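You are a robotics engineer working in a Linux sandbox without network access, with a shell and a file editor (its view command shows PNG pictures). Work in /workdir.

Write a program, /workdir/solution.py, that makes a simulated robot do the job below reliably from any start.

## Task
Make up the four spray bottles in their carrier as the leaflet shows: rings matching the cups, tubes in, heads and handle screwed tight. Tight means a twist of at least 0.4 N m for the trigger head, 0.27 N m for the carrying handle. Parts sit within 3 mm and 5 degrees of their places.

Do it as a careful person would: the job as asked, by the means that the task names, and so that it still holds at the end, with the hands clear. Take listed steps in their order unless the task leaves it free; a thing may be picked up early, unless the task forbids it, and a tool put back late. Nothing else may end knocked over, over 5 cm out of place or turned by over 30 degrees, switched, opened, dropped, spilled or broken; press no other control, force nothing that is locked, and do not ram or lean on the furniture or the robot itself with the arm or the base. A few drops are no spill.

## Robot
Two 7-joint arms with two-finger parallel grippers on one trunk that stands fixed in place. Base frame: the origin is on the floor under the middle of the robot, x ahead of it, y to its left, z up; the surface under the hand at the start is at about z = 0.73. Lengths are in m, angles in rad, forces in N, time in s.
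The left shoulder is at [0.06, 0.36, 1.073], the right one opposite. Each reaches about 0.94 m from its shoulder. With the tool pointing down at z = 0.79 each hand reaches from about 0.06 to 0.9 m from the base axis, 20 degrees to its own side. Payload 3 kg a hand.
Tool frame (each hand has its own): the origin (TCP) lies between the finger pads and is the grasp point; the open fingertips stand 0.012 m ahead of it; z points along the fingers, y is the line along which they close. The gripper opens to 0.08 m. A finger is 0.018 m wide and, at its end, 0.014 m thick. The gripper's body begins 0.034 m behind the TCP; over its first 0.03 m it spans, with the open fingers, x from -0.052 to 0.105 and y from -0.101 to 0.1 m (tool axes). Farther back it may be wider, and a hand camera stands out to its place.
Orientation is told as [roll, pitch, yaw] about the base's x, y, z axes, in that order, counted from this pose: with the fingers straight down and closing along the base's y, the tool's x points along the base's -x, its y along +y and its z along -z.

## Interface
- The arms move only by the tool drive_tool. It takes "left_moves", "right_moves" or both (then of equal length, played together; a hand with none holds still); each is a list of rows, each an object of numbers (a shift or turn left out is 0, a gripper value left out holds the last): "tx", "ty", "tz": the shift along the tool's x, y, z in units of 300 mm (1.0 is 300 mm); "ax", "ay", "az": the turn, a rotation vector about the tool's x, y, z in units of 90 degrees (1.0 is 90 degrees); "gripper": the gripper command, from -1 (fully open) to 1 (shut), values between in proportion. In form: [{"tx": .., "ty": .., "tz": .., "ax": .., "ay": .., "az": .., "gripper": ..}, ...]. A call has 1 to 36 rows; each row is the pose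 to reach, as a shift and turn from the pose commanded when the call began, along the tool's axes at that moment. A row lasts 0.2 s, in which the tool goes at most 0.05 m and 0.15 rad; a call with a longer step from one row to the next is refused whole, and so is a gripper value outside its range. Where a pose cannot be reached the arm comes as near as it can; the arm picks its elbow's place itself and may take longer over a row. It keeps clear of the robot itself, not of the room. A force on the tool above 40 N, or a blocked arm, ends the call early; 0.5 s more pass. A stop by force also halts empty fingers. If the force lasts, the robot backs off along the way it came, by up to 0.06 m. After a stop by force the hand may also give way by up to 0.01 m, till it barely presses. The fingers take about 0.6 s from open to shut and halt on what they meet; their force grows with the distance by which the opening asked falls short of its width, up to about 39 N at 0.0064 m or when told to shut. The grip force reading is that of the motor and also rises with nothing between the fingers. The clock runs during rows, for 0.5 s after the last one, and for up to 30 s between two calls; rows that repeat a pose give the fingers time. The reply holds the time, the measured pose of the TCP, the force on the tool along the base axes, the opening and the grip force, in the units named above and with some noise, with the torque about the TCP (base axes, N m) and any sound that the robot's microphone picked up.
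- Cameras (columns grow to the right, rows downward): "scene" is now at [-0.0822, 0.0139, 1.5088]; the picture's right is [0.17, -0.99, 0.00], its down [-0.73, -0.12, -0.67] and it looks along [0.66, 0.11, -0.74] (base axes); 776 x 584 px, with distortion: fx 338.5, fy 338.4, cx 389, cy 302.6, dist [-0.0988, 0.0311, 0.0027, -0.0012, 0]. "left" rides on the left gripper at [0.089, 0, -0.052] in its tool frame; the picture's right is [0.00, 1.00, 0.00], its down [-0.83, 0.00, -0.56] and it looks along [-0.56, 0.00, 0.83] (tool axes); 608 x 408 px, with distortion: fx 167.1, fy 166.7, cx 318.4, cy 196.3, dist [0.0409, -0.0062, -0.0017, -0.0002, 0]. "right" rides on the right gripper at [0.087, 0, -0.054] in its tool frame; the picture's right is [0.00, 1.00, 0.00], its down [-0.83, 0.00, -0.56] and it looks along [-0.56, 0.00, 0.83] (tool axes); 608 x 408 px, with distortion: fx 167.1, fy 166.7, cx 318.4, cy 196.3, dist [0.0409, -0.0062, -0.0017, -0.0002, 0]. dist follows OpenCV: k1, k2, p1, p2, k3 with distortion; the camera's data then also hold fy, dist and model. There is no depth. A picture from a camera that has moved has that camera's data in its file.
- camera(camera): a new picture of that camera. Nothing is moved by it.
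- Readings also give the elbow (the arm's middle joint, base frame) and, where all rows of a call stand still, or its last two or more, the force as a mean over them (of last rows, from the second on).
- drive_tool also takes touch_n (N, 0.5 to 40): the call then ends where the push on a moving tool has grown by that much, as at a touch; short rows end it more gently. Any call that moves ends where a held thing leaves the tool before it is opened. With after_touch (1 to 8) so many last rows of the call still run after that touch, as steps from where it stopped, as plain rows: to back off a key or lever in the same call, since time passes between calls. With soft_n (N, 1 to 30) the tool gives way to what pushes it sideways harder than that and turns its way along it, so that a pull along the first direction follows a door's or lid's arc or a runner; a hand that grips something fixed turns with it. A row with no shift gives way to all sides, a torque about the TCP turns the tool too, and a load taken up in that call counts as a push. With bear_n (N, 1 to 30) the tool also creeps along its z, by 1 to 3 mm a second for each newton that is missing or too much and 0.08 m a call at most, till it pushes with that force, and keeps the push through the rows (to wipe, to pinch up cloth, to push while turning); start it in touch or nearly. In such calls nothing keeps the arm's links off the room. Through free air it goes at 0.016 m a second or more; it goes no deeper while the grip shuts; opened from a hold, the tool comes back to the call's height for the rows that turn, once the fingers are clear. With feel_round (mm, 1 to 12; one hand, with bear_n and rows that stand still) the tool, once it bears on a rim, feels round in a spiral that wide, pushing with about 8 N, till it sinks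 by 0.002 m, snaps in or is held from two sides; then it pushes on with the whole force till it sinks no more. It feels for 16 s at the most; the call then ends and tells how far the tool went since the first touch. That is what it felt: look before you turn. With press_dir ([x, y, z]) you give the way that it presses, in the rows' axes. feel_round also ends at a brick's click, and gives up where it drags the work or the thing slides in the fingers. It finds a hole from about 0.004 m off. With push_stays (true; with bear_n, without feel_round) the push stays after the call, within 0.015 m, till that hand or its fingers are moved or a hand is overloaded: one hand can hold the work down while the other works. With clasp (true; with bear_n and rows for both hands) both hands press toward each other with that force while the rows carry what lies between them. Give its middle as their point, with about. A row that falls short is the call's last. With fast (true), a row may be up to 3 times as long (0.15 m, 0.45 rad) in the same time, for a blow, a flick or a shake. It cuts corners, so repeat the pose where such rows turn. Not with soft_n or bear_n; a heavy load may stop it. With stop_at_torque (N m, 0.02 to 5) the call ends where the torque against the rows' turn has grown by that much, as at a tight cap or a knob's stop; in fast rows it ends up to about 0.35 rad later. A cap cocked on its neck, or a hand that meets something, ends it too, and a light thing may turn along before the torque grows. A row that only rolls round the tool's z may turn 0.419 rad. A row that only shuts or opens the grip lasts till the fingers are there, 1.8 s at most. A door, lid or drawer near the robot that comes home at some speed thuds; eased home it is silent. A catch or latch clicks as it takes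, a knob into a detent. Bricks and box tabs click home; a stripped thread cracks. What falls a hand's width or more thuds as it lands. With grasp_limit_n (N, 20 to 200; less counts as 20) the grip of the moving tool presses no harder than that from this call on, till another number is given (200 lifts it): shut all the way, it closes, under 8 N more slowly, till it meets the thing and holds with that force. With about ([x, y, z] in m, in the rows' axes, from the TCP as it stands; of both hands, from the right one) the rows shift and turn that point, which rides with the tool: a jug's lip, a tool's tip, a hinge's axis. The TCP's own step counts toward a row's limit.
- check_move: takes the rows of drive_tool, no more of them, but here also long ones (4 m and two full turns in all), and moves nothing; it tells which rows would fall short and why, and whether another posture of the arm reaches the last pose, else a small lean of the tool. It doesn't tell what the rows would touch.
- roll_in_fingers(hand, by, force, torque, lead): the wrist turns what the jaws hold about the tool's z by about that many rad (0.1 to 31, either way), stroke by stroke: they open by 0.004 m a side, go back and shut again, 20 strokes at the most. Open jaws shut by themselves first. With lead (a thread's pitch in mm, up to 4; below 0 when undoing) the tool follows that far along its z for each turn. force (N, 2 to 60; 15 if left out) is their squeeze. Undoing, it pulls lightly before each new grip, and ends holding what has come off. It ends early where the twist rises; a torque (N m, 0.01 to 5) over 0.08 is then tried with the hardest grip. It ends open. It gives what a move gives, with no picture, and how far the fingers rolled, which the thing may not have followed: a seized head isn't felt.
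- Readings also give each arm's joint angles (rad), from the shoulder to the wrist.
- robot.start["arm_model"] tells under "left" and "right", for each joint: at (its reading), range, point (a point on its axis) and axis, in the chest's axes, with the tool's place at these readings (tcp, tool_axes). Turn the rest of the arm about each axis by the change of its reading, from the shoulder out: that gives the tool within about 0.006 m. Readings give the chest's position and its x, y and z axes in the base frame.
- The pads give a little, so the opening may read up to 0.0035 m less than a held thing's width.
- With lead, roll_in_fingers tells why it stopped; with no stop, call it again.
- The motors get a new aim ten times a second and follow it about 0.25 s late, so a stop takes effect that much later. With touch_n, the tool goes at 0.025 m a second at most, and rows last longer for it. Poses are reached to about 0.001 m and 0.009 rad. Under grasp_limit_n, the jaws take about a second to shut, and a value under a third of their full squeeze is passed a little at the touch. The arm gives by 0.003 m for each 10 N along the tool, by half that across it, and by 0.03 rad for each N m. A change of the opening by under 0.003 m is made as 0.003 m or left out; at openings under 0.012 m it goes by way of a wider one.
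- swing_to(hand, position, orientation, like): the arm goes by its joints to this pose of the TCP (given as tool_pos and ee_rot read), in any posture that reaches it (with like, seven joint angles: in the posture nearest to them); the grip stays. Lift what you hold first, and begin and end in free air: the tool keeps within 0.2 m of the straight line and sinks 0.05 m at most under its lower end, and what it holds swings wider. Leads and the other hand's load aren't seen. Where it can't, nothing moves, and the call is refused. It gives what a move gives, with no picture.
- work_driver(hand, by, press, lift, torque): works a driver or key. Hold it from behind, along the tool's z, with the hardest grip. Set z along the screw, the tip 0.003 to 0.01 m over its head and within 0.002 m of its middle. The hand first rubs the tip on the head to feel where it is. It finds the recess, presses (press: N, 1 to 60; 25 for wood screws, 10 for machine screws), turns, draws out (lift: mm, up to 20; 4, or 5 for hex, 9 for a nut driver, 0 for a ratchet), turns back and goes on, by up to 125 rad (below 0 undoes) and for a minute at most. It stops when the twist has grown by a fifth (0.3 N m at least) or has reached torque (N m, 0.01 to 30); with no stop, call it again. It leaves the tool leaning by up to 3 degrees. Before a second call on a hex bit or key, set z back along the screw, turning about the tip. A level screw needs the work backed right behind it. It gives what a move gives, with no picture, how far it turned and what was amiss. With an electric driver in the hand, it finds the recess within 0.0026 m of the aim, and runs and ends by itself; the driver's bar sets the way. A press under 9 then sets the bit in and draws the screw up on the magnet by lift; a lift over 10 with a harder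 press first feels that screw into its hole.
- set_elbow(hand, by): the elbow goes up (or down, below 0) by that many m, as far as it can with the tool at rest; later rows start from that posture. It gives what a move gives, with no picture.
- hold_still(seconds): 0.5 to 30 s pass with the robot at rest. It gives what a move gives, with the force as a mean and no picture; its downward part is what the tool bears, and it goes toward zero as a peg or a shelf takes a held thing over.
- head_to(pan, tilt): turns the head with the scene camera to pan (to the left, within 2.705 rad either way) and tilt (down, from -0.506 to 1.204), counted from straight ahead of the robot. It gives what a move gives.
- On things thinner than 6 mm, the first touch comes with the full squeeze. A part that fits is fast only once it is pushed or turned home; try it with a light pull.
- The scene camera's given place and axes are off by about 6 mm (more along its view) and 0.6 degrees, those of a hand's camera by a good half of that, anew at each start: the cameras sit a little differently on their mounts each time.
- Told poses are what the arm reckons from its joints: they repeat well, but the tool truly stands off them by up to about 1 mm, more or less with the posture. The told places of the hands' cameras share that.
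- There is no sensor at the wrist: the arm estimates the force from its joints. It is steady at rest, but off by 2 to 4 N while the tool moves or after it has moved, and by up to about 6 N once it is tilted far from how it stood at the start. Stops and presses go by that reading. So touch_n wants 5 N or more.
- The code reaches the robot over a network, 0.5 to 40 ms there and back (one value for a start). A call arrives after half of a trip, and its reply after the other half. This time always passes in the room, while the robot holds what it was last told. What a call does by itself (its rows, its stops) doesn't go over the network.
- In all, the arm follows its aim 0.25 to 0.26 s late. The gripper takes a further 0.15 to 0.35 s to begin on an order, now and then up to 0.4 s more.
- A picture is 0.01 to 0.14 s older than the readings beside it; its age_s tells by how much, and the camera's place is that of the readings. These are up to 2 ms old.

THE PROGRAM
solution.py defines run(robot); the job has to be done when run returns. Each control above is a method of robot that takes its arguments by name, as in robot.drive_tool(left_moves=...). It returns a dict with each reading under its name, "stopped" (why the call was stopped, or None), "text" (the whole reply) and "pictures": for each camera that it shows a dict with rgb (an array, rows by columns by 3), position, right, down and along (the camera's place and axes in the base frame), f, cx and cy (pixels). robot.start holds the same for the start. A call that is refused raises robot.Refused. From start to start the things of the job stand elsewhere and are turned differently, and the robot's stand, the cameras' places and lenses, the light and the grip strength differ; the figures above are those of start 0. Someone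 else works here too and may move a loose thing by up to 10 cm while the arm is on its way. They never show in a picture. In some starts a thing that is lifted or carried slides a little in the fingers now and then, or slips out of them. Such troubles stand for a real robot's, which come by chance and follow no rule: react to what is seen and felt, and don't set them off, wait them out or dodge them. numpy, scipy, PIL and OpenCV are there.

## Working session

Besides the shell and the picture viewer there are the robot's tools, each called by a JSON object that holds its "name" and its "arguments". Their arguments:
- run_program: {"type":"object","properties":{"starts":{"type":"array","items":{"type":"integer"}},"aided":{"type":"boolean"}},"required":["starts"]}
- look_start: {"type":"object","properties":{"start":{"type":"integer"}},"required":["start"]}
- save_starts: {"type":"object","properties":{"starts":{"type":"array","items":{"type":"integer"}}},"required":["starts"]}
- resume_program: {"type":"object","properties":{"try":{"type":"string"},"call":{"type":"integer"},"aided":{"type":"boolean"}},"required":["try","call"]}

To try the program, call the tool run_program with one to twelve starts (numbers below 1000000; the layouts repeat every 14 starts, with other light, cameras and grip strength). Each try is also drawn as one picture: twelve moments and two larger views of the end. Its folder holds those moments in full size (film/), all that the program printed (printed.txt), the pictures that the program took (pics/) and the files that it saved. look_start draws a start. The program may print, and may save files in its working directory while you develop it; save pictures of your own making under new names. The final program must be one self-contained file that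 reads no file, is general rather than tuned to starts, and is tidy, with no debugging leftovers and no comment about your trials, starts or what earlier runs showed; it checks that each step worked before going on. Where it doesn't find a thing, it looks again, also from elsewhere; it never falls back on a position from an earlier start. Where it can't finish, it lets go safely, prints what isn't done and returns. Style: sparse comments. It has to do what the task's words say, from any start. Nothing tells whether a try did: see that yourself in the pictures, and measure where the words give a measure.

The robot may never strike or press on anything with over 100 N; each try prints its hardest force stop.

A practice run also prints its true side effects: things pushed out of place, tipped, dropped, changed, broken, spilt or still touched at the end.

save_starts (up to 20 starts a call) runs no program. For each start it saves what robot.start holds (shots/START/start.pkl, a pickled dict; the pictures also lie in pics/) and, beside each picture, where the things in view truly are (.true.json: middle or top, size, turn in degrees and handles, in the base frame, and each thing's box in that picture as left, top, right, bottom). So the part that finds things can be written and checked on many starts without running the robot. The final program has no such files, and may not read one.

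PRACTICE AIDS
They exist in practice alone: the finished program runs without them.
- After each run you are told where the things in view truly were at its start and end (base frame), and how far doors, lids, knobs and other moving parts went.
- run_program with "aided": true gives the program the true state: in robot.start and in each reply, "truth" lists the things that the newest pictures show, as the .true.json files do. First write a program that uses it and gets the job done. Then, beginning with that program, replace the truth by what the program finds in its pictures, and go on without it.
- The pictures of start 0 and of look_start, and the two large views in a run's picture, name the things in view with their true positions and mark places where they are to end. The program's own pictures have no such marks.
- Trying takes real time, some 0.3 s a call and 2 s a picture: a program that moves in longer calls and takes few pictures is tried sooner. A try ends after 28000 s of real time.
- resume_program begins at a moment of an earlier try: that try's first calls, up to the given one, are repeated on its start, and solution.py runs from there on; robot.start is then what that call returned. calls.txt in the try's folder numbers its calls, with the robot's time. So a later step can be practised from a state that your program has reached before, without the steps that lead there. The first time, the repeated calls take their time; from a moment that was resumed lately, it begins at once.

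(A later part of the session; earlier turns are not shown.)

```bash
cd /workdir/dev; cat p1_geom.py p2_view.py p3_models.py
```

```text
from copy import copy
from functools import cached_property, lru_cache
from itertools import permutations

import cv2
import numpy as np
from scipy.spatial import ConvexHull, cKDTree
from scipy.spatial.transform import Rotation

DEG = np.pi / 180
X, Y, Z = np.eye(3)
DOWN = np.diag([-1.0, 1.0, -1.0])


def vec(*a):
    return np.array(a, float)


def norm(v):
    return float(np.linalg.norm(v))


def unit(v):
    v = np.asarray(v, float)
    return v / (np.linalg.norm(v, axis=-1, keepdims=True) + 1e-12)


def flat(v):
    return vec(v[0], v[1], 0)


def level(p, z):
    return vec(p[0], p[1], z)


def wrap(a):
    return (a + np.pi) % (2 * np.pi) - np.pi


def rot(v):
    return cv2.Rodrigues(np.asarray(v, float))[0]


def rotvec(R):
    return Rotation.from_matrix(R).as_rotvec()


def angle(a, b):
    return float(np.arccos(np.clip(unit(a) @ unit(b), -1, 1)))


def heading(a):
    return vec(np.cos(a), np.sin(a), 0)


def bearing(v):
    return float(np.arctan2(v[1], v[0]))


def align(a, b):
    """The shortest turn that takes direction a to direction b."""
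    return rot(unit(np.cross(a, b)) * angle(a, b))


def axes(z, y):
    """Axes with the given z, and y as near to the given one as may be."""
    z = unit(z)
    x = unit(np.cross(y, z))
    return np.c_[x, np.cross(z, x), z]


class Pose:
    def __init__(self, p=(0, 0, 0), R=np.eye(3)):
        self.p, self.R = np.array(p, float), np.array(R, float)

    def __mul__(self, other):
        return Pose(self.p + self.R @ other.p, self.R @ other.R)

    def __call__(self, points):
        return np.asarray(points) @ self.R.T + self.p

    def inv(self):
        return Pose(-self.R.T @ self.p, self.R.T)

    def shifted(self, d):
        return Pose(self.p + d, self.R)

    def turned(self, w, about=None):
        about = self.p if about is None else about
        return Pose(about + rot(w) @ (self.p - about), rot(w) @ self.R)

    def toward(self, other, share):
        return Pose(self.p + share * (other.p - self.p), rot(share * rotvec(other.R @ self.R.T)) @ self.R)

    @property
    def z(self):
        return self.R[:, 2]


def circle(r, z, n=32):
    a = np.arange(n) * 2 * np.pi / n
    return np.c_[r * np.cos(a), r * np.sin(a), np.full(n, z)]


def box(x, y, z):
    return np.array([[a, b, c] for a in x for b in y for c in z], float)


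class Solid:
    """A convex piece of a part; bore is (radius, low z, high z) of a hole along z."""

    def __init__(self, verts, colour=None, bore=None):
        self.verts, self.colour, self.bore = np.asarray(verts, float), colour, bore
        hull = ConvexHull(self.verts)
        self.faces = hull.equations
        self.planes = self.faces[np.unique(self.faces.round(5), axis=0, return_index=True)[1]]
        self.edges = np.array([(i, j, *np.delete(tri, k)) for i, tri in enumerate(hull.simplices)
                               for k, j in enumerate(hull.neighbors[i]) if i < j])
        self.middle, self.low, self.high = self.verts.mean(0), self.verts.min(0), self.verts.max(0)
        self.radius = np.linalg.norm(self.verts - self.middle, axis=1).max()
        self.triangles = self.verts[hull.simplices]

    def spread(self, step):
        """Points spread over the surface."""
        found = [self.verts]
        for a, b, c in self.triangles:
            n = int(1.5 * max(norm(b - a), norm(c - a), norm(c - b)) / step) + 1
            i, j = (k[:, None] / n for k in np.triu_indices(n + 1))
            found.append(a + i * (b - a) + (1 - j) * (c - a))
        found = np.vstack(found)
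        return found[np.unique(np.round(found / step), axis=0, return_index=True)[1]]

    @cached_property
    def skin(self):
        return self.spread(np.clip(self.radius / 12, 0.003, 0.008))

    def through_bore(self, eye, points):
        r, lo, hi = self.bore
        d = points - eye
        return np.all([np.hypot(*(eye + d * ((z - eye[2]) / (d[:, 2:] + 1e-12)))[:, :2].T) < r for z in (lo, hi)], 0)

    def entry(self, eye, points):
        """Where the rays from eye enter the solid (1 is at the point), inf where they miss."""
        a = self.planes[:, :3] @ eye + self.planes[:, 3]
        b = (points - eye) @ self.planes[:, :3].T
        t = -a / np.where(abs(b) < 1e-12, 1e-12, b)
        first, last = np.where(b < 0, t, 0).max(1), np.where(b >= 0, t, np.inf).min(1)
        hit = first < last
        if self.bore:
            hit &= ~self.through_bore(eye, points)
        return np.where(hit, first, np.inf)

    def outline(self, eye, step):
        """Points of the outline seen from eye, with their tangents and outward directions."""
        front = self.faces[:, :3] @ eye + self.faces[:, 3] > 0
        e = self.edges[front[self.edges[:, 0]] != front[self.edges[:, 1]]]
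        a, d = self.verts[e[:, 2]], self.verts[e[:, 3]] - self.verts[e[:, 2]]
        ends = np.r_[0, np.cumsum(np.linalg.norm(np.cross(d, unit(a - eye)), axis=1))]
        s = np.arange(step / 2, ends[-1], step)
        i = np.searchsorted(ends, s) - 1
        P, T = a[i] + d[i] * ((s - ends[i]) / np.diff(ends)[i])[:, None], unit(d[i])
        N = unit(np.cross(T, P - eye))
        N *= np.sign(np.sum(N * (P - self.middle), 1))[:, None]
        if self.bore:
            r, lo, hi = self.bore
            n = max(8, int(2 * np.pi * r / step))
            Q, inward = np.r_[circle(r, lo, n), circle(r, hi, n)], -np.tile(circle(1, 0, n), (2, 1))
            seen = self.through_bore(eye, Q + 3e-4 * inward)
            P, T, N = np.r_[P, Q[seen]], np.r_[T, np.cross(inward[seen], Z)], np.r_[N, inward[seen]]
        return P, T, N

    def distance(self, points):
        """A lower bound of the distance from outside; negative within."""
        return (points @ self.planes[:, :3].T + self.planes[:, 3]).max(1)


def lathe(profile, colour=None, bore=None, n=32):
    return Solid(np.vstack([circle(r, z, n) for r, z in profile]), colour, bore)


def tube(r, lo, hi, colour=None, inner=None, n=32):
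    return lathe([(r, lo), (r, hi)], colour, inner and (inner, lo, hi), n)


def ramp(v, lo, hi):
    return np.clip((v - lo) / (hi - lo), 0, 1)


def sample(image, uv):
    pts = uv.reshape(-1, 2).astype(np.float32)
    n = len(pts)
    pts = np.r_[pts, np.zeros((-n % 512 + 512, 2), np.float32)].reshape(-1, 512, 2)
    out = cv2.remap(image, pts, None, cv2.INTER_CUBIC, borderMode=cv2.BORDER_REPLICATE)
    return out.reshape((-1,) + image.shape[2:])[:n].reshape(uv.shape[:-1] + image.shape[2:])


class View:
    """A picture with its camera. mount is the camera's shift and turn from where it is told to be."""

    def __init__(self, pic, mount=np.zeros(6), blockers=(), cast=np.ones(3)):
        self.rgb = pic['rgb'].astype(np.float32) / np.float32(cast)
        self.told = Pose(pic['position'], Rotation.from_matrix(np.c_[pic['right'], pic['down'], pic['along']]).as_matrix())
        self.f, self.centre = vec(pic['f'], pic.get('fy', pic['f'])), vec(pic['cx'], pic['cy'])
        self.dist = np.array(pic.get('dist', np.zeros(5)), float)
        self.mount, self.blockers, self.maps = mount, blockers, {}
        self.tint, self.ground = np.float32(0.47), None
        self.size = vec(self.rgb.shape[1], self.rgb.shape[0])

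    def balance(self, cast):
        self.rgb, self.maps = self.rgb / np.float32(cast), {}

    @property
    def pose(self):
        return self.told * Pose(self.mount[:3], rot(self.mount[3:]))

    def project(self, points):
        q = self.pose.inv()(points)
        x, y = np.moveaxis(q[..., :2] / np.maximum(q[..., 2:], 1e-3), -1, 0)
        r2 = np.minimum(x * x + y * y, 6)
        k1, k2, p1, p2, k3 = self.dist
        g = 1 + r2 * (k1 + r2 * (k2 + r2 * k3))
        return np.stack([x * g + 2 * p1 * x * y + p2 * (r2 + 2 * x * x),
                         y * g + p1 * (r2 + 2 * y * y) + 2 * p2 * x * y], -1) * self.f + self.centre

    def rays(self, uv):
        K = np.array([[self.f[0], 0, self.centre[0]], [0, self.f[1], self.centre[1]], [0, 0, 1]])
        q = cv2.undistortPointsIter(np.reshape(uv, (-1, 1, 2)).astype(float), K, self.dist, None, None, (3, 20, 1e-6))[:, 0]
        return (np.c_[q, np.ones(len(q))] @ self.pose.R.T).reshape(np.shape(uv)[:-1] + (3,))

    def shows(self, points, margin=3):
        """Which points lie in the picture with nothing of the hand in front."""
        uv = self.project(points)
        ok = np.all((uv > margin) & (uv < self.size - 1 - margin), 1) & ((points - self.pose.p) @ self.pose.z > 0.01)
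        return ok & ~hidden(self.pose.p, points, self.blockers)

    def share(self, colour):
        """For each pixel, from 0 to 1, how well it fits the colour."""
        if 'a' not in self.maps:
            r, g, b = np.moveaxis(np.log(cv2.GaussianBlur(self.rgb, (0, 0), 0.6) + 4), -1, 0)
            self.maps.update(a=r - g, b=b - g, light=g)
        if colour not in self.maps:
            a, b, light = self.maps['a'], self.maps['b'], self.maps['light']
            grey = lambda: ramp(a - 0.5 * b, 0.17, 0.07) * ramp(a, -0.3, -0.15) * ramp(abs(b), 0.35, 0.2)
            rule = {'red': lambda: ramp(a + 0.5 * b, 0.25, 0.55),
                    'yellow': lambda: ramp(-b - 1.2 * a, 0.3, 0.65) * ramp(a, -0.15, 0.0) * ramp(a, 0.55, 0.42),
                    'green': lambda: ramp(-a, 0.15, 0.45) * ramp(-b, 0.05, 0.25),
                    'blue': lambda: ramp(b, 0.15, 0.4),
                    'white': lambda: grey() * ramp(light, 4.3, 4.9),
                    'dark': lambda: grey() * ramp(light, 4.7, 4.4),
                    'black': lambda: ramp(light, 4.1, 3.6) * ramp(np.hypot(a, b), 0.45, 0.3),
                    'clear': lambda: ramp(self.warmth(a - b), 0.88, 0.62) * ramp(b, 0.3, 0.15)}
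            self.maps[colour] = rule[colour]().astype(np.float32)
        return self.maps[colour]

    def warmth(self, tint):
        """Red over blue, as a share of what the bare board or desk has thereabouts."""
        ratio = cv2.GaussianBlur(tint, (0, 0), 0.8) / self.tint
        small = cv2.resize(np.minimum(ratio, 1.05) * self.ground, None, fx=0.25, fy=0.25, interpolation=cv2.INTER_AREA)
        bare = cv2.morphologyEx(cv2.medianBlur(small, 3), cv2.MORPH_CLOSE, cv2.getStructuringElement(cv2.MORPH_ELLIPSE, (15, 15)))
        return ratio / cv2.resize(bare, ratio.shape[::-1]).clip(0.75, 1.05)

    def directions(self):
        """The ray of every pixel."""
        size = tuple(self.size.astype(int))
        u, v = ((np.arange(n // 4) + 0.5) * n / (n // 4) - 0.5 for n in size)
        return cv2.resize(self.rays(np.stack(np.meshgrid(u, v), -1)).astype(np.float32), size)

    def paint(self, mask, pose, solid, grow=0):
        points = pose(solid.verts)
        if solid.radius > 0.05:
            a, b = points[solid.edges[:, 2]], points[solid.edges[:, 3]]
            points = np.vstack([a + t * (b - a) for t in np.linspace(0, 1, 9)])
        points = points[(points - self.pose.p) @ self.pose.z > 0.02]
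        if len(points) > 2:
            hull = cv2.convexHull(self.project(points).round().astype(np.int32))
            cv2.fillConvexPoly(mask, hull, 1)
            cv2.polylines(mask, [hull], True, 1, 1 + 2 * grow)


def hidden(eye, points, things):
    out = np.zeros(len(points), bool)
    for pose, solids in things:
        back = pose.inv()
        e, q = back(eye), back(points)
        rays = unit(q - e)
        for s in solids:
            near = np.linalg.norm(np.cross(rays, s.middle - e), axis=1) < s.radius
            if near.any():
                out[near] |= s.entry(e, q[near]) < 0.99
    return out


def contour(view, pose, solids, others=(), spacing=2.0):
    """The visible outline of a part: points in its frame, their pixels, outward normals there, and colours."""
    eye = pose.inv()(view.pose.p)
    found = []
    for s in solids:
        if s.colour is None:
            continue
        pixel = norm(s.middle - eye) / view.f[0]
        P, T, N = s.outline(eye, spacing * pixel)
        beside = P + N * pixel
        ok = np.ones(len(P), bool)
        for o in solids:
            if o is not s:
                ok &= o.entry(eye, beside) > (1e9 if o.colour == s.colour else 1.0)
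        found.append((P[ok], T[ok], N[ok], np.full(ok.sum(), s.colour)))
    P, T, N, colours = (np.concatenate(a) for a in zip(*found))
    ok = view.shows(pose(P)) & ~hidden(view.pose.p, pose(P), others)
    if 'clear' in colours:
        ok &= (colours != 'clear') | (sample(np.float32(view.ground), view.project(pose(P))) > 0.5)
    P, T, N, colours = P[ok], T[ok], N[ok], colours[ok]
    uv = view.project(pose(P))
    t = unit(view.project(pose(P + 1e-4 * T)) - uv)
    n = np.c_[t[:, 1], -t[:, 0]]
    n *= np.sign(np.sum(n * (view.project(pose(P + 1e-4 * N)) - uv), 1))[:, None]
    return P, uv, n, colours


def find_edges(view, uv, n, colours, reach):
    """For each outline point the offset along its normal to where its colour ends, and whether it does."""
    if not len(uv):
        return np.zeros(0), np.zeros(0, bool)
    s = np.arange(-reach - 2.5, reach + 2.51, 0.5)
    line = uv[:, None] + s[:, None] * n[:, None]
    side = 0.7 * np.c_[-n[:, 1], n[:, 0]][:, None]
    rgb = (sample(view.rgb, line + side) + sample(view.rgb, line - side)) / 2
    slope = np.zeros(line.shape[:2])
    slope[:, 1:-1] = np.linalg.norm(rgb[:, 2:] - rgb[:, :-2], axis=2)
    score = np.zeros(line.shape[:2])
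    for colour in set(colours):
        rows = colours == colour
        if colour == 'any':
            score[rows, 5:-5] = ramp(slope[rows, 5:-5], 0, 15) + slope[rows, 5:-5] / 200
        else:
            m = sample(view.share(colour), line[rows])
            score[rows, 4:-4] = (m[:, :-8] + m[:, 2:-6] + m[:, 3:-5] - m[:, 5:-3] - m[:, 6:-2] - m[:, 8:]) / 3
    rows = np.arange(len(uv))
    i = np.argmax(score * (1 - 0.4 * (s / (reach + 1)) ** 2), 1)
    ok = score[rows, i] > 0.3
    near = np.clip(i[:, None] + np.arange(-2, 3), 2, len(s) - 3)
    i = near[rows, np.argmax(slope[rows[:, None], near], 1)]
    a, b, c = slope[rows, i - 1], slope[rows, i], slope[rows, i + 1]
    offset = s[i] + 0.5 * np.clip((a - c) / (2 * np.minimum(a - 2 * b + c, -1e-3)), -1, 1)
    return offset, ok & (abs(offset) <= reach + 0.5)


def fit(x, sigma, sights, reaches=(8, 5, 3, 2, 1.5), mean=None):
    """Fits parameters, with a prior, so that outlines meet edges; blur may swell all outlines alike.

    sights(x) lists (view, pose, solids, others). Returns the parameters, the share of the outline
    that lies on an edge, and the parameters' spread."""
    mean = np.r_[x if mean is None else mean, 0.0]
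    x, sigma = np.r_[x, 0.0], np.r_[sigma, 0.3]
    agreement, spread = 0.0, sigma
    for reach in reaches:
        marks, total = [], 0
        for view, pose, solids, others in sights(x[:-1]):
            P, uv, n, colours = contour(view, pose, solids, others)
            offset, ok = find_edges(view, uv, n, colours, reach)
            marks.append((P[ok], n[ok], (uv + offset[:, None] * n)[ok]))
            total += len(P)

        def misses(y):
            return y[-1] + np.concatenate([np.sum((s[0].project(s[1](P)) - edge) * n, 1) for s, (P, n, edge) in zip(sights(y[:-1]), marks)])

        r = misses(x)
        if len(r) < 6:
            return x[:-1], 0.0, sigma[:-1]
        J = np.stack([(misses(x + 1e-3 * sigma * e) - r) / 1e-3 for e in np.eye(len(x))], 1)
        step = np.zeros(len(x))
        for scale in np.geomspace(reach, max(0.4, reach / 4), 5):
            w = 1 / (1 + ((r + J @ step) / scale) ** 2) / (8 * max(0.4, reach / 4) ** 2)
            H = J.T @ (J * w[:, None]) + np.eye(len(x))
            step = -np.linalg.solve(H, J.T @ (w * r) + (x - mean) / sigma)
        x = x + step * sigma
        agreement = np.sum(abs(misses(x)) < 0.9) / total
        spread = sigma * np.sqrt(np.diag(np.linalg.inv(H)))
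    return x[:-1], float(agreement), spread[:-1]


def prism(outline, half, colour=None):
    """An outline in x and z, given in mm, drawn out along y."""
    return Solid([[x / 1000, y, z / 1000] for x, z in outline for y in (-half, half)], colour)


def rod(r, lo, hi, z, colour=None):
    """A cylinder along x."""
    return Solid(np.vstack([circle(r, x, 16) for x in (lo, hi)])[:, ::-1] + [0, 0, z], colour)


def block(x, y, z, colour=None):
    return Solid(box(x, y, z), colour)


def placed(solid, pose):
    return Solid(pose(solid.verts), solid.colour)


@lru_cache(None)
def ball(r):
    return [lathe([(r * np.cos(a), r * np.sin(a)) for a in np.linspace(-1.3, 1.3, 5)], n=10)]


# The gripper, in its tool frame.
PALM = [Solid(np.vstack([box((-.018, .018), (-.101, .101), [-.034]), box((-.032, .032), (-.035, .035), [-.1]),
                         box((-.023, .023), (-.103, .103), (-.09, -.126))])),
        block((-.052, -.02), (-.016, .016), (-.08, -.045)),
        prism([(74, -65), (100, -49), (114, -69), (89, -84)], .015),
        prism([(25, -90), (85, -68), (85, -78), (25, -101)], .005)]
WRIST = [tube(.046, -.295, -.1, n=16), block((-.03, .03), (-.09, 0), (-.16, -.11))]
LENS = Pose([.088, 0, -.053], axes([-.56, 0, .83], [-.83, 0, -.56]))
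WIDEST = .08


@lru_cache(None)
def fingers(gap, grow=0.0):
    out = []
    for side in (1, -1):
        def slab(half, y0, y1, z):
            return box((-half - grow, half + grow), side * (gap / 2 + vec(y0 - grow, y1 + grow)), z)
        out += [Solid(slab(.009, 0, .014, (-.007, .012 + grow))),
                Solid(np.r_[slab(.009, .007, .016, [-.005]), slab(.0105, .007, .027, [-.034])])]
    return out


def pads(gap):
    return [block((-.0085, .0085), side * (gap / 2 + vec(0, .0085)), (-.0067, .0088), 'black') for side in (1, -1)]


class Kind:
    """A sort of part, with its origin at its foot and z along its axis, and the turns in which it can rest."""

    def __init__(self, name, solids, turns):
        self.name, self.solids, self.skin = name, solids, np.vstack([s.skin for s in solids])
        self.middle = (self.skin.min(0) + self.skin.max(0)) / 2
        self.rests = [Pose(-level(R @ self.middle, (self.skin @ R[2]).min()), R) for R in turns]


def all_round(R, count, span=2 * np.pi):
    return [rot(Z * span * i / count) @ R for i in range(count)]


UPRIGHT = np.eye(3)
COLOURS = ('blue', 'green', 'red', 'yellow')
RINGS = {colour: Kind(colour + ' ring', [tube(.021, 0, .013, colour, .0132)], [UPRIGHT]) for colour in COLOURS}
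BOTTLE = Kind('bottle', [lathe([(.0245, 0), (.0268, .004), (.0268, .095), (.012, .119)], 'clear'),
                         tube(.0177, .1203, .1223, 'white', .0115), tube(.0115, .1223, .151, 'clear')],
              [UPRIGHT] + all_round(rot(Y * 90 * DEG), 30))
TUBE = Kind('dip tube', [tube(.0025, 0, .128, 'white', n=12), lathe([(.0025, .126), (.008, .138)], 'white', n=16),
                         tube(.0115, .138, .141, 'white'), tube(.0056, .141, .154, 'white', n=16)],
            [UPRIGHT] + all_round(rot(Y * 86 * DEG), 72))
HEAD = Kind('trigger head',
            [tube(.0163, 0, .0147, 'green'), tube(.0131, .0147, .033, 'white'),
             prism([(-12, 30.7), (14, 30), (36.2, 39.5), (35.1, 59.7), (10, 59.5), (-14.8, 53), (-23.3, 46)], .0087, 'white'),
             rod(.007, .034, .051, .0519, 'green'),
             prism([(24.4, 38.1), (33.7, 41.6), (51.5, 3.5), (54.2, 5.2)], .005, 'green')],
            all_round(rot(X * 99 * DEG), 24) + all_round(rot(-X * 99 * DEG), 24) + all_round(UPRIGHT, 12))
HANDLE = Kind('handle', [tube(.0088, 0, .018, 'dark', n=16), tube(.008, .018, .205, 'dark', n=16),
                         rod(.011, -.044, .044, .213, 'black')],
              all_round(UPRIGHT, 12, np.pi) + all_round(rot(X * 90 * DEG), 60))

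# The work place, with the origin on the board under the carrier's middle.
BOARD_Z, BOARD_THICKNESS = .741, .011
CUP_PLACES = [vec(.0525 * x, .0525 * y, .006) for x, y in ((1, 1), (1, -1), (-1, 1), (-1, -1))]
CUP_HEIGHT = .0405
CUP = {colour: [tube(.032, 0, CUP_HEIGHT, colour, .0287)] for colour in COLOURS}
DESK = ((-.245, .55), (-.6, .6))
BOARD = ((-.22, .12), (-.43, .43))
BOARD_TOP = [block(*BOARD, (-.001, 0), 'any')]
STUD = [tube(.014, 0, .031, n=12), tube(.004, .031, .045, n=12)]
HOMES = [(HANDLE, vec(.05, .385, 0))] + [(TUBE, vec(.09, -.1975 - .055 * i, 0)) for i in range(4)]
TRAY = [block((-.101, .101), (-.101, .101), (0, .009))]
RACK = [block((.076, .104), (-.39, -.17), (0, .0605)), placed(tube(.014, 0, .035, n=12), Pose(HOMES[0][1]))]
FIXTURE = TRAY + RACK + STUD
FIXTURE += [placed(tube(.011, 0, .008, n=12), Pose([x, y, 0])) for x in (-.11, -.01) for y in (-.22, -.355)]
LEAFLET = [block((0, .002), (-.21, .21), (0, .302), 'any')]
LEAFLET_FOOT = [block((0, .15), (-.21, .21), (0, .003))]


class Grip:
    """A way to hold a part, across its axis at a height, leaning from straight down toward or away from the camera."""

    def __init__(self, height, lean, width, opening, cost=0.0, turn=0, shallow=0.0, spins=1, pose=None, stand_off=.06):
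        self.pose = (pose or Pose(Z * height, rot(Z * turn * DEG))) * Pose(R=rot(Y * lean * DEG) @ DOWN) * Pose(-Z * shallow)
        self.width, self.opening, self.cost, self.lean, self.stand_off = width, opening, cost, lean, stand_off
        self.variants = [Pose(R=R) * self.pose for R in all_round(UPRIGHT, spins)]


def tip_depth(lean):
    return .012 * np.cos(lean * DEG) + .009 * abs(np.sin(lean * DEG))


def both_ways(*leans):
    return sorted({sign * lean for lean in leans for sign in (1, -1)})


BAR = Pose([0, 0, .213])
FLATS = [Grip(.048, lean, .0177, .036, turn=turn) for lean in both_ways(0, 12, 24, 34) for turn in (0, 180)]
BAR_GRIPS = [Grip(.212, lean, .021, .046, turn=turn) for lean in both_ways(0, 12, 25) for turn in (0, 180)]
BAR_GRIPS += [Grip(0, 0, .021, .046, .2, shallow=.002 * (abs(roll) > 40), pose=BAR * Pose(R=rot(X * roll * DEG) @ rot(Z * turn * DEG)))
              for roll in both_ways(12, 25, 38, 70, 90) for turn in (0, 180)]
STEADYING = [Grip(height, lean, .053, .074, cost, shallow=.005, spins=72, stand_off=stand_off) for stand_off, cost in ((.05, 0), (.02, .3))
             for height, lean in ((.085, -68), (.085, 80), (.07, 80), (.075, 90))]
GRIPS = {BOTTLE: [Grip(.139, lean, .0235, .048, spins=24) for lean in both_ways(0, 15, 30, 45, 60, 75, 90)]
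         + [Grip(height, lean, .053, .078, 1.0, shallow=.006, spins=48) for lean in both_ways(63, 74, 90, 106) for height in (.022, .05, .08)],
         TUBE: [Grip(.1425 + tip_depth(lean), lean, .01, .03, spins=24) for lean in both_ways(0, 12, 24, 36)]
         + [Grip(.151, lean, .01, .03, 1.0, shallow=.003, spins=24) for lean in both_ways(70, 88)],
         HEAD: [Grip(.0105, lean, .0306, .041, cost, turn + roll, shallow) for lean in both_ways(55, 70, 85, 100) for turn in (90, -90)
                for shallow, roll, cost in ((.001, 0, 0), (.005, 0, .25), (.005, 10, .6), (.005, -10, .6), (.0075, 0, 1.0))] + FLATS,
         HANDLE: BAR_GRIPS}
for ring in RINGS.values():
    GRIPS[ring] = [Grip(.0018 + tip_depth(lean), lean, .0405, .06, spins=24) for lean in both_ways(0, 15, 30, 42)]



def across_head(x, z, slope, width, opening):
    """Grips on a lying head that do for shifting it, though not for fitting it."""
    return [Grip(0, lean, width, opening, cost, shallow=shallow,
                 pose=Pose([x, 0, z], rot(X * side * roll * DEG) @ axes(side * Y, flip * rot(-Y * slope * DEG) @ X)))
            for lean in both_ways(0, 18, 36) for side in (1, -1) for flip in (1, -1) for roll in (0, -9)
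            for shallow, cost in ((.005, .5), (.009, 1.2))]


MAKESHIFT = {HEAD: across_head(.001, .0295, 90, .059, .076) + across_head(.0455, .0165, 35, .005, .015)
             + across_head(.049, .0519, 90, .013, .023)}
```

```bash
cd /workdir/dev; cat p4_arm.py
```

```text
def skew(a):
    return np.cross(np.eye(3), a)


class Chain:
    """One arm's kinematics, for many postures at once."""

    def __init__(self, model, chest):
        self.zero, self.range = np.array(model['at']), np.array(model['range'])
        self.points, self.axes = chest(model['point']), unit(np.array(model['axis']) @ chest.R.T)
        self.tool = chest * Pose(model['tcp'], Rotation.from_matrix(np.transpose(model['tool_axes'])).as_matrix())
        self.shoulder = self.points[0]

    def forward(self, q):
        """The tool's place and axes, and the joints' places and axes."""
        p, R = np.zeros((len(q), 3)), np.tile(np.eye(3), (len(q), 1, 1))
        points, axes_ = [], []
        for c, a, t in zip(self.points, self.axes, (q - self.zero).T[..., None, None]):
            points.append(p + R @ c)
            axes_.append(R @ a)
            K = skew(a)
            R = R @ (np.eye(3) + np.sin(t) * K + (1 - np.cos(t)) * (K @ K))
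            p = points[-1] - R @ c
        return p + R @ self.tool.p, R @ self.tool.R, np.stack(points, 1), np.stack(axes_, 1)

    def solve(self, poses, q, steps=12):
        """Postures near q with the elbow up, and whether they reach the poses."""
        p, R = np.array([t.p for t in poses]), np.array([t.R for t in poses])
        q = np.array(np.broadcast_to(q, (len(p), 7)))
        lo, hi = self.range[:, 0] + .06, self.range[:, 1] - .06
        lo[3], lo[6], hi[6] = .8, -np.inf, np.inf
        weight = vec(1, 1, .25, 1, 1, 1, 1)
        for i in range(steps + 1):
            tp, tR, points, ax = self.forward(q)
            e = np.c_[p - tp, .3 * Rotation.from_matrix(R @ tR.transpose(0, 2, 1)).as_rotvec()]
            if i == steps:
                return q, np.linalg.norm(e, axis=1) < .001
            J = np.concatenate([np.cross(ax, tp[:, None] - points), .3 * ax], 2)
            pull = -.5 * q * (weight < 1) * (i < steps - 3)
            e, J = e - np.einsum('nj,njk->nk', pull, J), J * weight[:, None]
            dq = pull + weight * (J @ np.linalg.solve(J.transpose(0, 2, 1) @ J + 1e-4 * np.eye(6), e[..., None]))[..., 0]
            q = np.clip(q + dq / np.maximum(1, abs(dq).max(1, keepdims=True) / .5), lo, hi)

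    def strain(self, q):
        """How awkward the postures are; inf beyond the joints' range."""
        room = np.minimum(q - self.range[:, 0], self.range[:, 1] - q)
        cost = 2 * np.maximum(0, .4 - room).sum(-1) + .15 * abs(q[..., 4]) + .05 * abs(q[..., 6] + .6)
        cost = cost + 1.5 * np.maximum(0, 1.2 - q[..., 3]) + 2 * np.maximum(0, .5 - abs(q[..., 5]))
        return np.where(room.min(-1) < .05, np.inf, cost)

    def postures(self, poses):
        """The easiest posture for each pose, and its strain."""
        n = len(poses)
        q = np.tile(vec(0, .3, 0, 1.9, 0, 1.1, 0), (3, n, 1))
        q[..., 0] = [bearing(t.p - .2 * t.z - self.shoulder) * self.axes[0, 2] for t in poses]
        q[..., 4] = vec(0, 1.7, -1.7)[:, None]
        q = q.reshape(-1, 7)
        R = self.forward(q)[1].transpose(0, 2, 1) @ np.array([t.R for t in poses * 3])
        q[:, 6] = np.arctan2(R[:, 1, 0] - R[:, 0, 1], R[:, 0, 0] + R[:, 1, 1]) * np.sign(self.axes[6] @ self.tool.z)
        q, ok = self.solve(poses * 3, q, 16)
        middle = self.range[6].mean()
        q[:, 6] = middle + wrap(q[:, 6] - middle)
        cost = np.where(ok, self.strain(q), np.inf).reshape(3, n)
        return q.reshape(3, n, 7)[cost.argmin(0), range(n)], cost.min(0)

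    def balls(self, q):
        """Middles and radii of balls that cover the forearm."""
        _, _, points, ax = self.forward(q[None])
        elbow, wrist, bracket = points[0, 3], points[0, 5], -np.sign(self.shoulder[1]) * ax[0, 5]
        along = wrist + vec(0, .2, .4, .6, .8, 1)[:, None] * (elbow - wrist)
        middles = np.vstack([along, along[:3] + vec(.075, .075, .05)[:, None] * bracket, (wrist + points[0, 6]) / 2])
        return middles, vec(.058, .05, .055, .06, .065, .08, .05, .05, .05, .055)


def eased(path, pace=1.0):
    """Rows along a chain of poses, starting and ending gently."""
    cost = [max(norm(b.p - a.p) / .046, norm(rotvec(b.R @ a.R.T)) / .138) + 1e-6 for a, b in zip(path, path[1:])]
    ends = np.r_[0, np.cumsum(np.divide(cost, pace))]
    steps = np.r_[.6, np.ones(max(0, int(np.ceil(ends[-1] - 1.2)))), .45, .15] if ends[-1] > .3 else np.ones(1)
    marks = np.interp(np.cumsum(steps) / steps.sum() * ends[-1], ends, np.arange(len(path)))
    return [path[i].toward(path[i + 1], m - i) for m in marks for i in [min(int(m), len(path) - 2)]]


def as_rows(start, poses):
    rows, last = [], np.zeros(3)
    for pose in poses:
        step = start.inv() * pose
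        w = rotvec(step.R)
        last = min((w, w - 2 * np.pi * unit(w)), key=lambda v: norm(v - last))
        rows.append(dict(zip(('tx', 'ty', 'tz', 'ax', 'ay', 'az'), map(float, np.r_[step.p / .3, last / (np.pi / 2)]))))
    return rows


SIDES = ('left', 'right')


class Link:
    """The robot with its newest readings."""

    def __init__(self, robot):
        self.robot, self.reading = robot, robot.start

    def call(self, control, **arguments):
        self.reading = getattr(self.robot, control)(**arguments)
        return self.reading['stopped']

    def twists(self):
        """Each hand's torque about the upright, as a mean of several readings."""
        found = []
        for _ in range(3):
            self.call('hold_still', seconds=.5)
            found.append([self.reading[side + '_torque'][2] for side in SIDES])
        return dict(zip(SIDES, np.mean(found, 0)))

    def picture(self, camera):
        return self.robot.camera(camera=camera)['pictures'][camera]


class Hand:
    def __init__(self, link, side):
        start = link.robot.start
        self.link, self.side, self.sign = link, side, 1 if side == 'left' else -1
        self.chain = Chain(start['arm_model'][side], Pose(start['chest position'], np.transpose(start['chest axes'])))
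        self.mount, self.cast, self.aim = np.zeros(6), np.ones(3), self.pose
        self.rest, self.load, self.hold, self.taken = Pose([.3, .36 * self.sign, 1.22], DOWN), None, None, None

    def read(self, name):
        return np.array(self.link.reading[f'{self.side}_{name}'], float)

    @property
    def pose(self):
        return Pose(self.read('tool_pos'), Rotation.from_euler('xyz', self.read('ee_rot')).as_matrix() @ DOWN)

    @property
    def joints(self):
        return self.read('joint angles')

    @property
    def gap(self):
        return float(self.read('finger_gap'))

    def off(self, goal):
        return max(norm(goal.p - self.pose.p), .1 * norm(rotvec(goal.R @ self.pose.R.T)))

    def drive(self, poses, gap=None, loaded=False, **options):
        """Plays one pose a row and gives why it stopped, if it did. A loaded arm stands off its aim, which then counts."""
        self.aim = self.aim if loaded else self.pose
        for i in range(0, len(poses), 36):
            rows = as_rows(self.aim, poses[i:i + 36])
            if gap is not None:
                rows = [dict(row, gripper=float(np.clip(1 - 2 * gap / WIDEST, -1, 1))) for row in rows]
            stopped = self.link.call('drive_tool', **{self.side + '_moves': rows}, **options)
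            stopped = stopped or ('out of reach' in self.link.reading['text'] and 'out of reach')
            self.aim = self.pose if stopped else poses[i + len(rows) - 1]
            if stopped:
                return stopped

    def line(self, goal, within=.0015, pace=1.0, **options):
        """Goes straight to the pose, and corrects what is left."""
        for _ in range(3):
            stopped = self.drive(eased([self.pose, goal], pace), **options)
            if stopped or self.off(goal) < within:
                return stopped

    def grip(self, gap):
        self.drive([self.aim], gap, True)
        return self.gap

    def reaches(self, poses):
        rows = as_rows(self.pose, poses[::-len(poses) // 36][::-1])
        return 'short' not in self.link.robot.check_move(**{self.side + '_moves': rows})['text']

    def look(self):
        shade = [block((-.03, .024), (-.11, .11), (-.13, -.032))] + fingers(round(self.gap, 3), .001)
        return View(self.link.picture(self.side), self.mount, [(self.pose, shade)], self.cast)
```

```bash
cd /workdir/dev; cat p5_world.py
```

```text
class Part:
    def __init__(self, kind, pose, state='loose'):
        self.kind, self.pose, self.state = kind, pose, state

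    @property
    def middle(self):
        return self.pose(self.kind.middle)

    @property
    def upright(self):
        return self.pose.z[2] > 0.7

    @property
    def thing(self):
        return self.pose, self.kind.solids


def within(points, bounds, margin=0.0):
    return np.all([(points[..., i] > lo - margin) & (points[..., i] < hi + margin) for i, (lo, hi) in enumerate(bounds)], 0)


def grid(xs, ys, z):
    return np.stack(np.meshgrid(xs, ys, [z], indexing='ij'), -1)[:, :, 0]


class World:
    """What stands where."""

    def __init__(self, station, colours):
        self.station, self.colours, self.leaflet, self.parts = station, colours, [], []

    def cups(self, station=None):
        return [((station or self.station) * Pose(place), CUP[colour]) for place, colour in zip(CUP_PLACES, self.colours)]

    def things(self, but=()):
        fixed = [(self.station, FIXTURE)] + self.cups() + self.leaflet
        return fixed + [part.thing for part in self.parts if part not in but]

    def count(self, kind):
        return sum(part.kind is kind for part in self.parts)

    def under(self, part):
        """What the part is fitted to."""
        near = [thing for thing in self.cups() + [other.thing for other in self.parts if other is not part]
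                if norm(flat(thing[0].p - part.pose.p)) < .01]
        return near + [(self.station, TRAY + STUD)]

    def ground(self, points, margin=0.0):
        return self.station.p[2] - BOARD_THICKNESS * ~within(self.station.inv()(points), BOARD, margin)

    def cast(self, view):
        """The camera's colour cast, told from the board's wood."""
        points = grid(np.arange(-.2, .11, .01), np.arange(-.42, .42, .01), 0).reshape(-1, 3)
        points = self.station(points[abs(points[:, :2]).max(1) > .12])
        c = np.log(sample(view.rgb, view.project(points[view.shows(points)])).clip(1, 255))
        return np.exp(np.median(c - c[:, 1:2], 0) + np.median(c[:, 1])) / [156, 130, 95]

    def prepare(self, view):
        """Tells the view where it sees the bare board or desk, against which a clear bottle shows."""
        d, back = view.directions(), self.station.inv()
        eye, local = back(view.pose.p), d @ np.float32(back.R.T)
        on_board, on_desk = (within(eye + local * ((z - eye[2]) / np.minimum(local[..., 2:], -1e-3)), bounds, margin)
                             for z, bounds, margin in ((0, BOARD, -.002), (-BOARD_THICKNESS, DESK, -.004)))
        blocked = hidden(view.pose.p, view.pose.p + unit(d[::4, ::4].reshape(-1, 3)), view.blockers)
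        blocked = cv2.resize(blocked.reshape(d[::4, ::4].shape[:2]).astype(np.uint8), d.shape[1::-1])
        view.free = cv2.dilate(blocked, np.ones((7, 7))) == 0
        view.ground, view.tint = on_desk & view.free, np.where(on_board, .47, .27).astype(np.float32)
        view.maps.pop('clear', None)
        return view


def find_carrier(view):
    """The carrier's rough place and the colours of its cups, or None."""
    places = grid(np.arange(.3, 1.0, .006), np.arange(-.4, .4, .006), BOARD_Z).reshape(-1, 1, 3)
    best = (0.0,)
    for yaw in np.arange(-40, 41, 10) * DEG:
        rims = [view.project(places + (circle(.03, CUP_HEIGHT, 10) + place) @ rot(Z * yaw).T) for place in CUP_PLACES]
        fits = np.sqrt(np.clip([[sample(view.share(c), uv).mean(1) for c in COLOURS] for uv in rims], 0, 1))
        for order in permutations(range(4)):
            score = fits[range(4), order].mean(0)
            i = score.argmax()
            if score[i] > best[0]:
                best = score[i], Pose(places[i, 0], rot(Z * yaw)), [COLOURS[k] for k in order]
    return World(*best[1:]) if best[0] > .75 else None


def cup_sights(view, cups):
    return [(view, *cup, [other for other in cups if other is not cup]) for cup in cups]


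def calibrate_scene(world, view):
    def sights(x):
        view.mount = x
        return cup_sights(view, world.cups()) + [(view, world.station, BOARD_TOP, [])]

    sigma = [.006, .006, .012, .01, .01, .01]
    x = fit(np.zeros(6), sigma, lambda x: sights(x)[:4], (10, 6, 3, 2))[0]
    view.mount = fit(x, sigma, sights, (5, 3, 2, 1.5), np.zeros(6))[0]
    return view.mount


def calibrate_hand(world, views, tool, gap):
    """The camera's mount and the carrier's place, from the cups in several views and the finger pads in the first."""
    def station(x):
        return world.station.turned(Z * x[3]).shifted(x[:3])

    def sights(x, board=()):
        for view in views + [bare]:
            view.mount = x[4:]
        cups = world.cups(station(x))
        return ([s for view in views for s in cup_sights(view, cups)] + [(bare, tool, finger_pads, [])]
                + [(view, station(x), board, cups + [(station(x), FIXTURE)]) for view in views if board])

    bare, finger_pads = copy(views[0]), pads(gap)
    bare.blockers = ()
    sigma = [.012, .012, .001, .05, .004, .004, .008, .008, .008, .008]
    x = fit(np.zeros(10), sigma, sights, (14, 10, 7, 5, 3, 2))[0]
    x, agreement, _ = fit(x, sigma, lambda x: sights(x, BOARD_TOP), (3, 2, 1.5), np.zeros(10))
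    sights(x)
    return x[4:], station(x), agreement


def find_leaflet(world, views):
    def place(x):
        return world.station * Pose([x[0], x[1], -BOARD_THICKNESS], rot(Z * x[2]) @ rot(Y * x[3]))

    def frame(inset):
        y, z = .21 - inset, .302 - inset
        corners = vec([0, y, inset], [0, y, z], [0, -y, z], [0, -y, inset], [0, y, inset])
        return np.vstack([np.linspace(a, b, 12) for a, b in zip(corners, corners[1:])])

    places = grid(np.arange(.1, .35, .006), np.arange(-.3, .3, .006), 0).reshape(-1, 1, 3)
    light, best = np.log(cv2.GaussianBlur(views[0].rgb[..., 1], (0, 0), .6) + 4), (-1.0,)
    for yaw in np.arange(-27, 28, 3) * DEG:
        inside, outside = (sample(light, views[0].project(places @ world.station.R.T + place([0, 0, yaw, 26 * DEG])(frame(m))))
                           for m in (.004, -.008))
        score = np.clip(inside - outside, -.3, .3).mean(1)
        best = max(best, (score.max(), *places[score.argmax(), 0, :2], yaw))
    if best[0] < .12:
        return []
    x = fit([*best[1:], 26 * DEG], [.01, .01, .03, .05], lambda x: [(v, place(x), LEAFLET, []) for v in views], (6, 4, 3, 2))[0]
    return [(place(x), LEAFLET), (place(x * [1, 1, 1, 0]), LEAFLET_FOOT)]


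def probes(kind, rest):
    """Points in and beside a resting part, each with the colour to test there and a weight."""
    found, around = [], circle(1, 0, 8)
    for s in kind.solids:
        if s.bore:
            inner = circle((s.bore[0] + s.verts[:, 0].max()) / 2, s.middle[2], 10)
        else:
            inner = s.spread(max(.008, s.radius / 2.5))
            inner = s.middle + (inner - s.middle) * np.maximum(.6, 1 - .005 / np.linalg.norm(inner - s.middle, axis=1))[:, None]
            inner = inner[np.linspace(0, len(inner) - 1, min(len(inner), 8 + int(200 * s.radius))).astype(int)]
        corners = rest(s.verts)
        outer = corners[np.argmax(corners @ around.T + 1e-6 * corners[:, 2:], 0)] + .009 * around
        outer = outer[np.min([o.distance(rest.inv()(outer)) for o in kind.solids], 0) > .005]
        weight = s.radius ** 1.5 / sum(o.radius ** 1.5 for o in kind.solids)
        found += [(p, s.colour, weight / len(inner)) for p in rest(inner)] + [(p, s.colour, -.05 * weight) for p in outer]
    return found


class Search:
    """Finds parts that rest on the desk, from several views at once."""
    STEP, PAD, PROBES = .003, 45, {}

    def __init__(self, world, views, near=None, radius=.15):
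        self.world, self.views = world, views
        corners = world.station(box((-.26, .36), (-.6, .63), [0])) if near is None else near + radius * vec(-X - Y, X + Y)
        lo, hi = corners.min(0) - self.PAD * self.STEP, corners.max(0) + self.PAD * self.STEP
        self.cells = grid(np.arange(lo[0], hi[0], self.STEP), np.arange(lo[1], hi[1], self.STEP), 0)
        self.cells[..., 2] = world.ground(self.cells)
        self.pixels, self.evidence, self.layers = {}, {}, {}
        self.covers, self.taken = [{} for _ in views], []
        for thing in world.things():
            self.cover(*thing)

    def cover(self, pose, solids):
        """Marks what a known thing hides and explains."""
        for view, masks in zip(self.views, self.covers):
            for s in solids:
                view.paint(masks.setdefault(s.colour or 'any', np.zeros(view.rgb.shape[:2], np.uint8)), pose, s, 1)
        for s in solids:
            corners = pose(s.middle + .85 * (s.verts - s.middle))
            cells = ((corners - self.cells[0, 0])[:, 1::-1] / self.STEP).round().astype(np.int32)
            if s.colour != 'any':
                self.taken.append((cv2.convexHull(cells), corners[:, 2].min() - BOARD_Z, corners[:, 2].max() - BOARD_Z))
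        self.evidence, self.layers = {}, {}

    def witness(self, colour):
        """For each view, the log likelihood of the colour times its weight, and the weight."""
        if colour not in self.evidence:
            self.evidence[colour] = []
            for view, masks in zip(self.views, self.covers):
                share, covered = view.share(colour), np.any(list(masks.values()), 0)
                if colour == 'clear':
                    weight = np.float32(view.ground & ~covered)
                else:
                    alike = (colour, 'any') + (('clear',) if colour in ('white', 'dark') else ())
                    explained = np.any([m for c, m in masks.items() if c in alike], 0)
                    telling = view.free if colour in COLOURS else view.ground
                    weight = np.float32(telling * np.where(covered, share * ~explained, 1))
                self.evidence[colour].append(np.dstack([np.log(share + .3) * weight, weight]))
        return self.evidence[colour]

    def layer(self, colour, height):
        if height not in self.pixels:
            points = self.cells + Z * height
            self.pixels[height] = [np.where(((points - v.pose.p) @ v.pose.z > .02)[..., None], v.project(points), -9).astype(np.float32)
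                                   for v in self.views]
        if (colour, height) not in self.layers:
            total = sum(cv2.remap(e, uv, None, cv2.INTER_LINEAR) for e, uv in zip(self.witness(colour), self.pixels[height]))
            self.layers[colour, height] = np.exp((total[..., 0] - .2) / (total[..., 1] + .3)) - .3
            for outline, low, high in self.taken:
                if low < height < high:
                    cv2.fillConvexPoly(self.layers[colour, height], outline, -.3)
        return self.layers[colour, height]

    def candidates(self, kind):
        """The best place for each way to rest, best first."""
        if kind not in self.PROBES:
            self.PROBES[kind] = [probes(kind, rest) for rest in kind.rests]
        pad, found = self.PAD, []
        places = self.cells[pad:-pad, pad:-pad]
        rows, columns = places.shape[:2]
        for rest, marks in zip(kind.rests, self.PROBES[kind]):
            score = np.zeros((rows, columns), np.float32)
            for p, colour, weight in marks:
                i, j = pad + np.round(p[:2] / self.STEP).astype(int)
                step = .006 if p[2] < .03 else .012
                layer = self.layer(colour, round(step * round(p[2] / step), 3))
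                score = cv2.scaleAdd(layer[i:i + rows, j:j + columns], weight, score)
            at = np.unravel_index(score.argmax(), score.shape)
            found.append((float(score[at]), rest.shifted(places[at])))
        return sorted(found, key=lambda f: -f[0])

    def best(self, kind):
        """The likeliest part of that kind, and how sure it is."""
        tried, found = [], []
        for score, pose in self.candidates(kind):
            if len(tried) < 4 and all(norm(pose.p - p.p) > .03 or norm(rotvec(pose.R @ p.R.T)) > .7 for p in tried):
                tried.append(pose)
                part = Part(kind, pose)
                part.pose, agreement = refine(self.world, part, self.views)
                found.append((score * (agreement + .3), part, score, agreement))
        return max(found, key=lambda f: f[0])


def refine(world, part, views, shift=.006, reaches=(6, 4, 3, 2, 1.5)):
    """A resting part's pose fitted to the views, and the share of its outline that agrees."""
    stands = part.upright and part.kind not in RINGS.values()
    uneven = np.ptp(world.ground(part.pose(part.kind.skin[::5]) + box((-.006, .006), (-.006, .006), [0])[:, None])) > 0
    tilt = .01 if stands else .03 if part.kind is BOTTLE else .25 if uneven else .1
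    others = [(pose, [s for s in solids if s.colour != 'clear']) for pose, solids in world.things([part])
              if norm((pose.p - part.middle)[:2]) < .3 or pose is world.station]

    def pose(x):
        return part.pose.turned(x[3:], part.middle).shifted(x[:3])

    x, agreement, _ = fit(np.zeros(6), [shift, shift, .004 if uneven else .001, tilt, tilt, .15],
                          lambda x: [(view, pose(x), part.kind.solids, others) for view in views], reaches)
    return pose(x), agreement


@lru_cache(None)
def plain(kind):
    """A part's solids for a close view, in which pale plastic shows by its edges rather than its colour."""
    return [s if s.colour in COLOURS else Solid(s.verts, 'any', s.bore) for s in kind.solids]


def tube_swing(view, tool, hold):
    """A held tube swings along the line of sight, so that only the end of its shaft tells how far."""
    swings = np.arange(-14, 14, .25) * DEG
    tips = tool([rot(Y * swing) @ (hold.p + .002 * X) for swing in swings])
    light = np.log(8 + sample(cv2.GaussianBlur(view.rgb, (0, 0), .7), view.project(tips)).clip(0))
    step = light[6:] - light[:-6]
    change = np.linalg.norm(step - .7 * step.mean(1, keepdims=True), axis=1)
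    first = np.argmax(change > .1)
    return swings[3 + first + change[first:first + 5].argmax()] if first else 0.0


def refine_hold(view, tool, kind, hold):
    """How a part lies in the fingers, where it can slide and swing between the pads, and the share that agrees."""
    def pose(x):
        return Pose(x[:3], rot(x[3:6])) * hold * Pose(R=rot(Z * x[6]))

    def attempt(x, z, swing):
        x, agreement, _ = fit(vec(x, 0, z, 0, swing, 0, 0), [.004, .0004, .004, .008, .01 if kind is TUBE else .08, .008, .05],
                              lambda x: [(view, tool * pose(x), plain(kind), [])], (7, 5, 3, 2, 1.5))
        return pose(x), agreement

    found, agreement = attempt(0, 0, 0)
    if agreement < .65:
        others = [attempt(x, z, swing) for x, z in ((0, 0), (0, .006), (.006, 0), (-.006, 0))
                  for swing in ((0,) if kind is TUBE else (0, .15, -.15, .35, -.35))]
        found, agreement = max([(found, agreement)] + [other for other in others if other[1] > agreement + .12], key=lambda f: f[1])
    if kind is TUBE:
        found = Pose(R=rot(Y * tube_swing(view, tool, found))) * found
    return found, agreement


def refine_marks(view, marks, others):
    """The common shift of some things from where they are thought to be, and the share that agrees."""
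    def sights(x):
        moved = [(pose.shifted(x), solids) for pose, solids in marks]
        return [(view, *mark, others + [m for m in moved if m is not mark]) for mark in moved]

    return fit(np.zeros(3), [.002, .002, .0005], sights, (5, 3, 2, 1.5))[:2]
```

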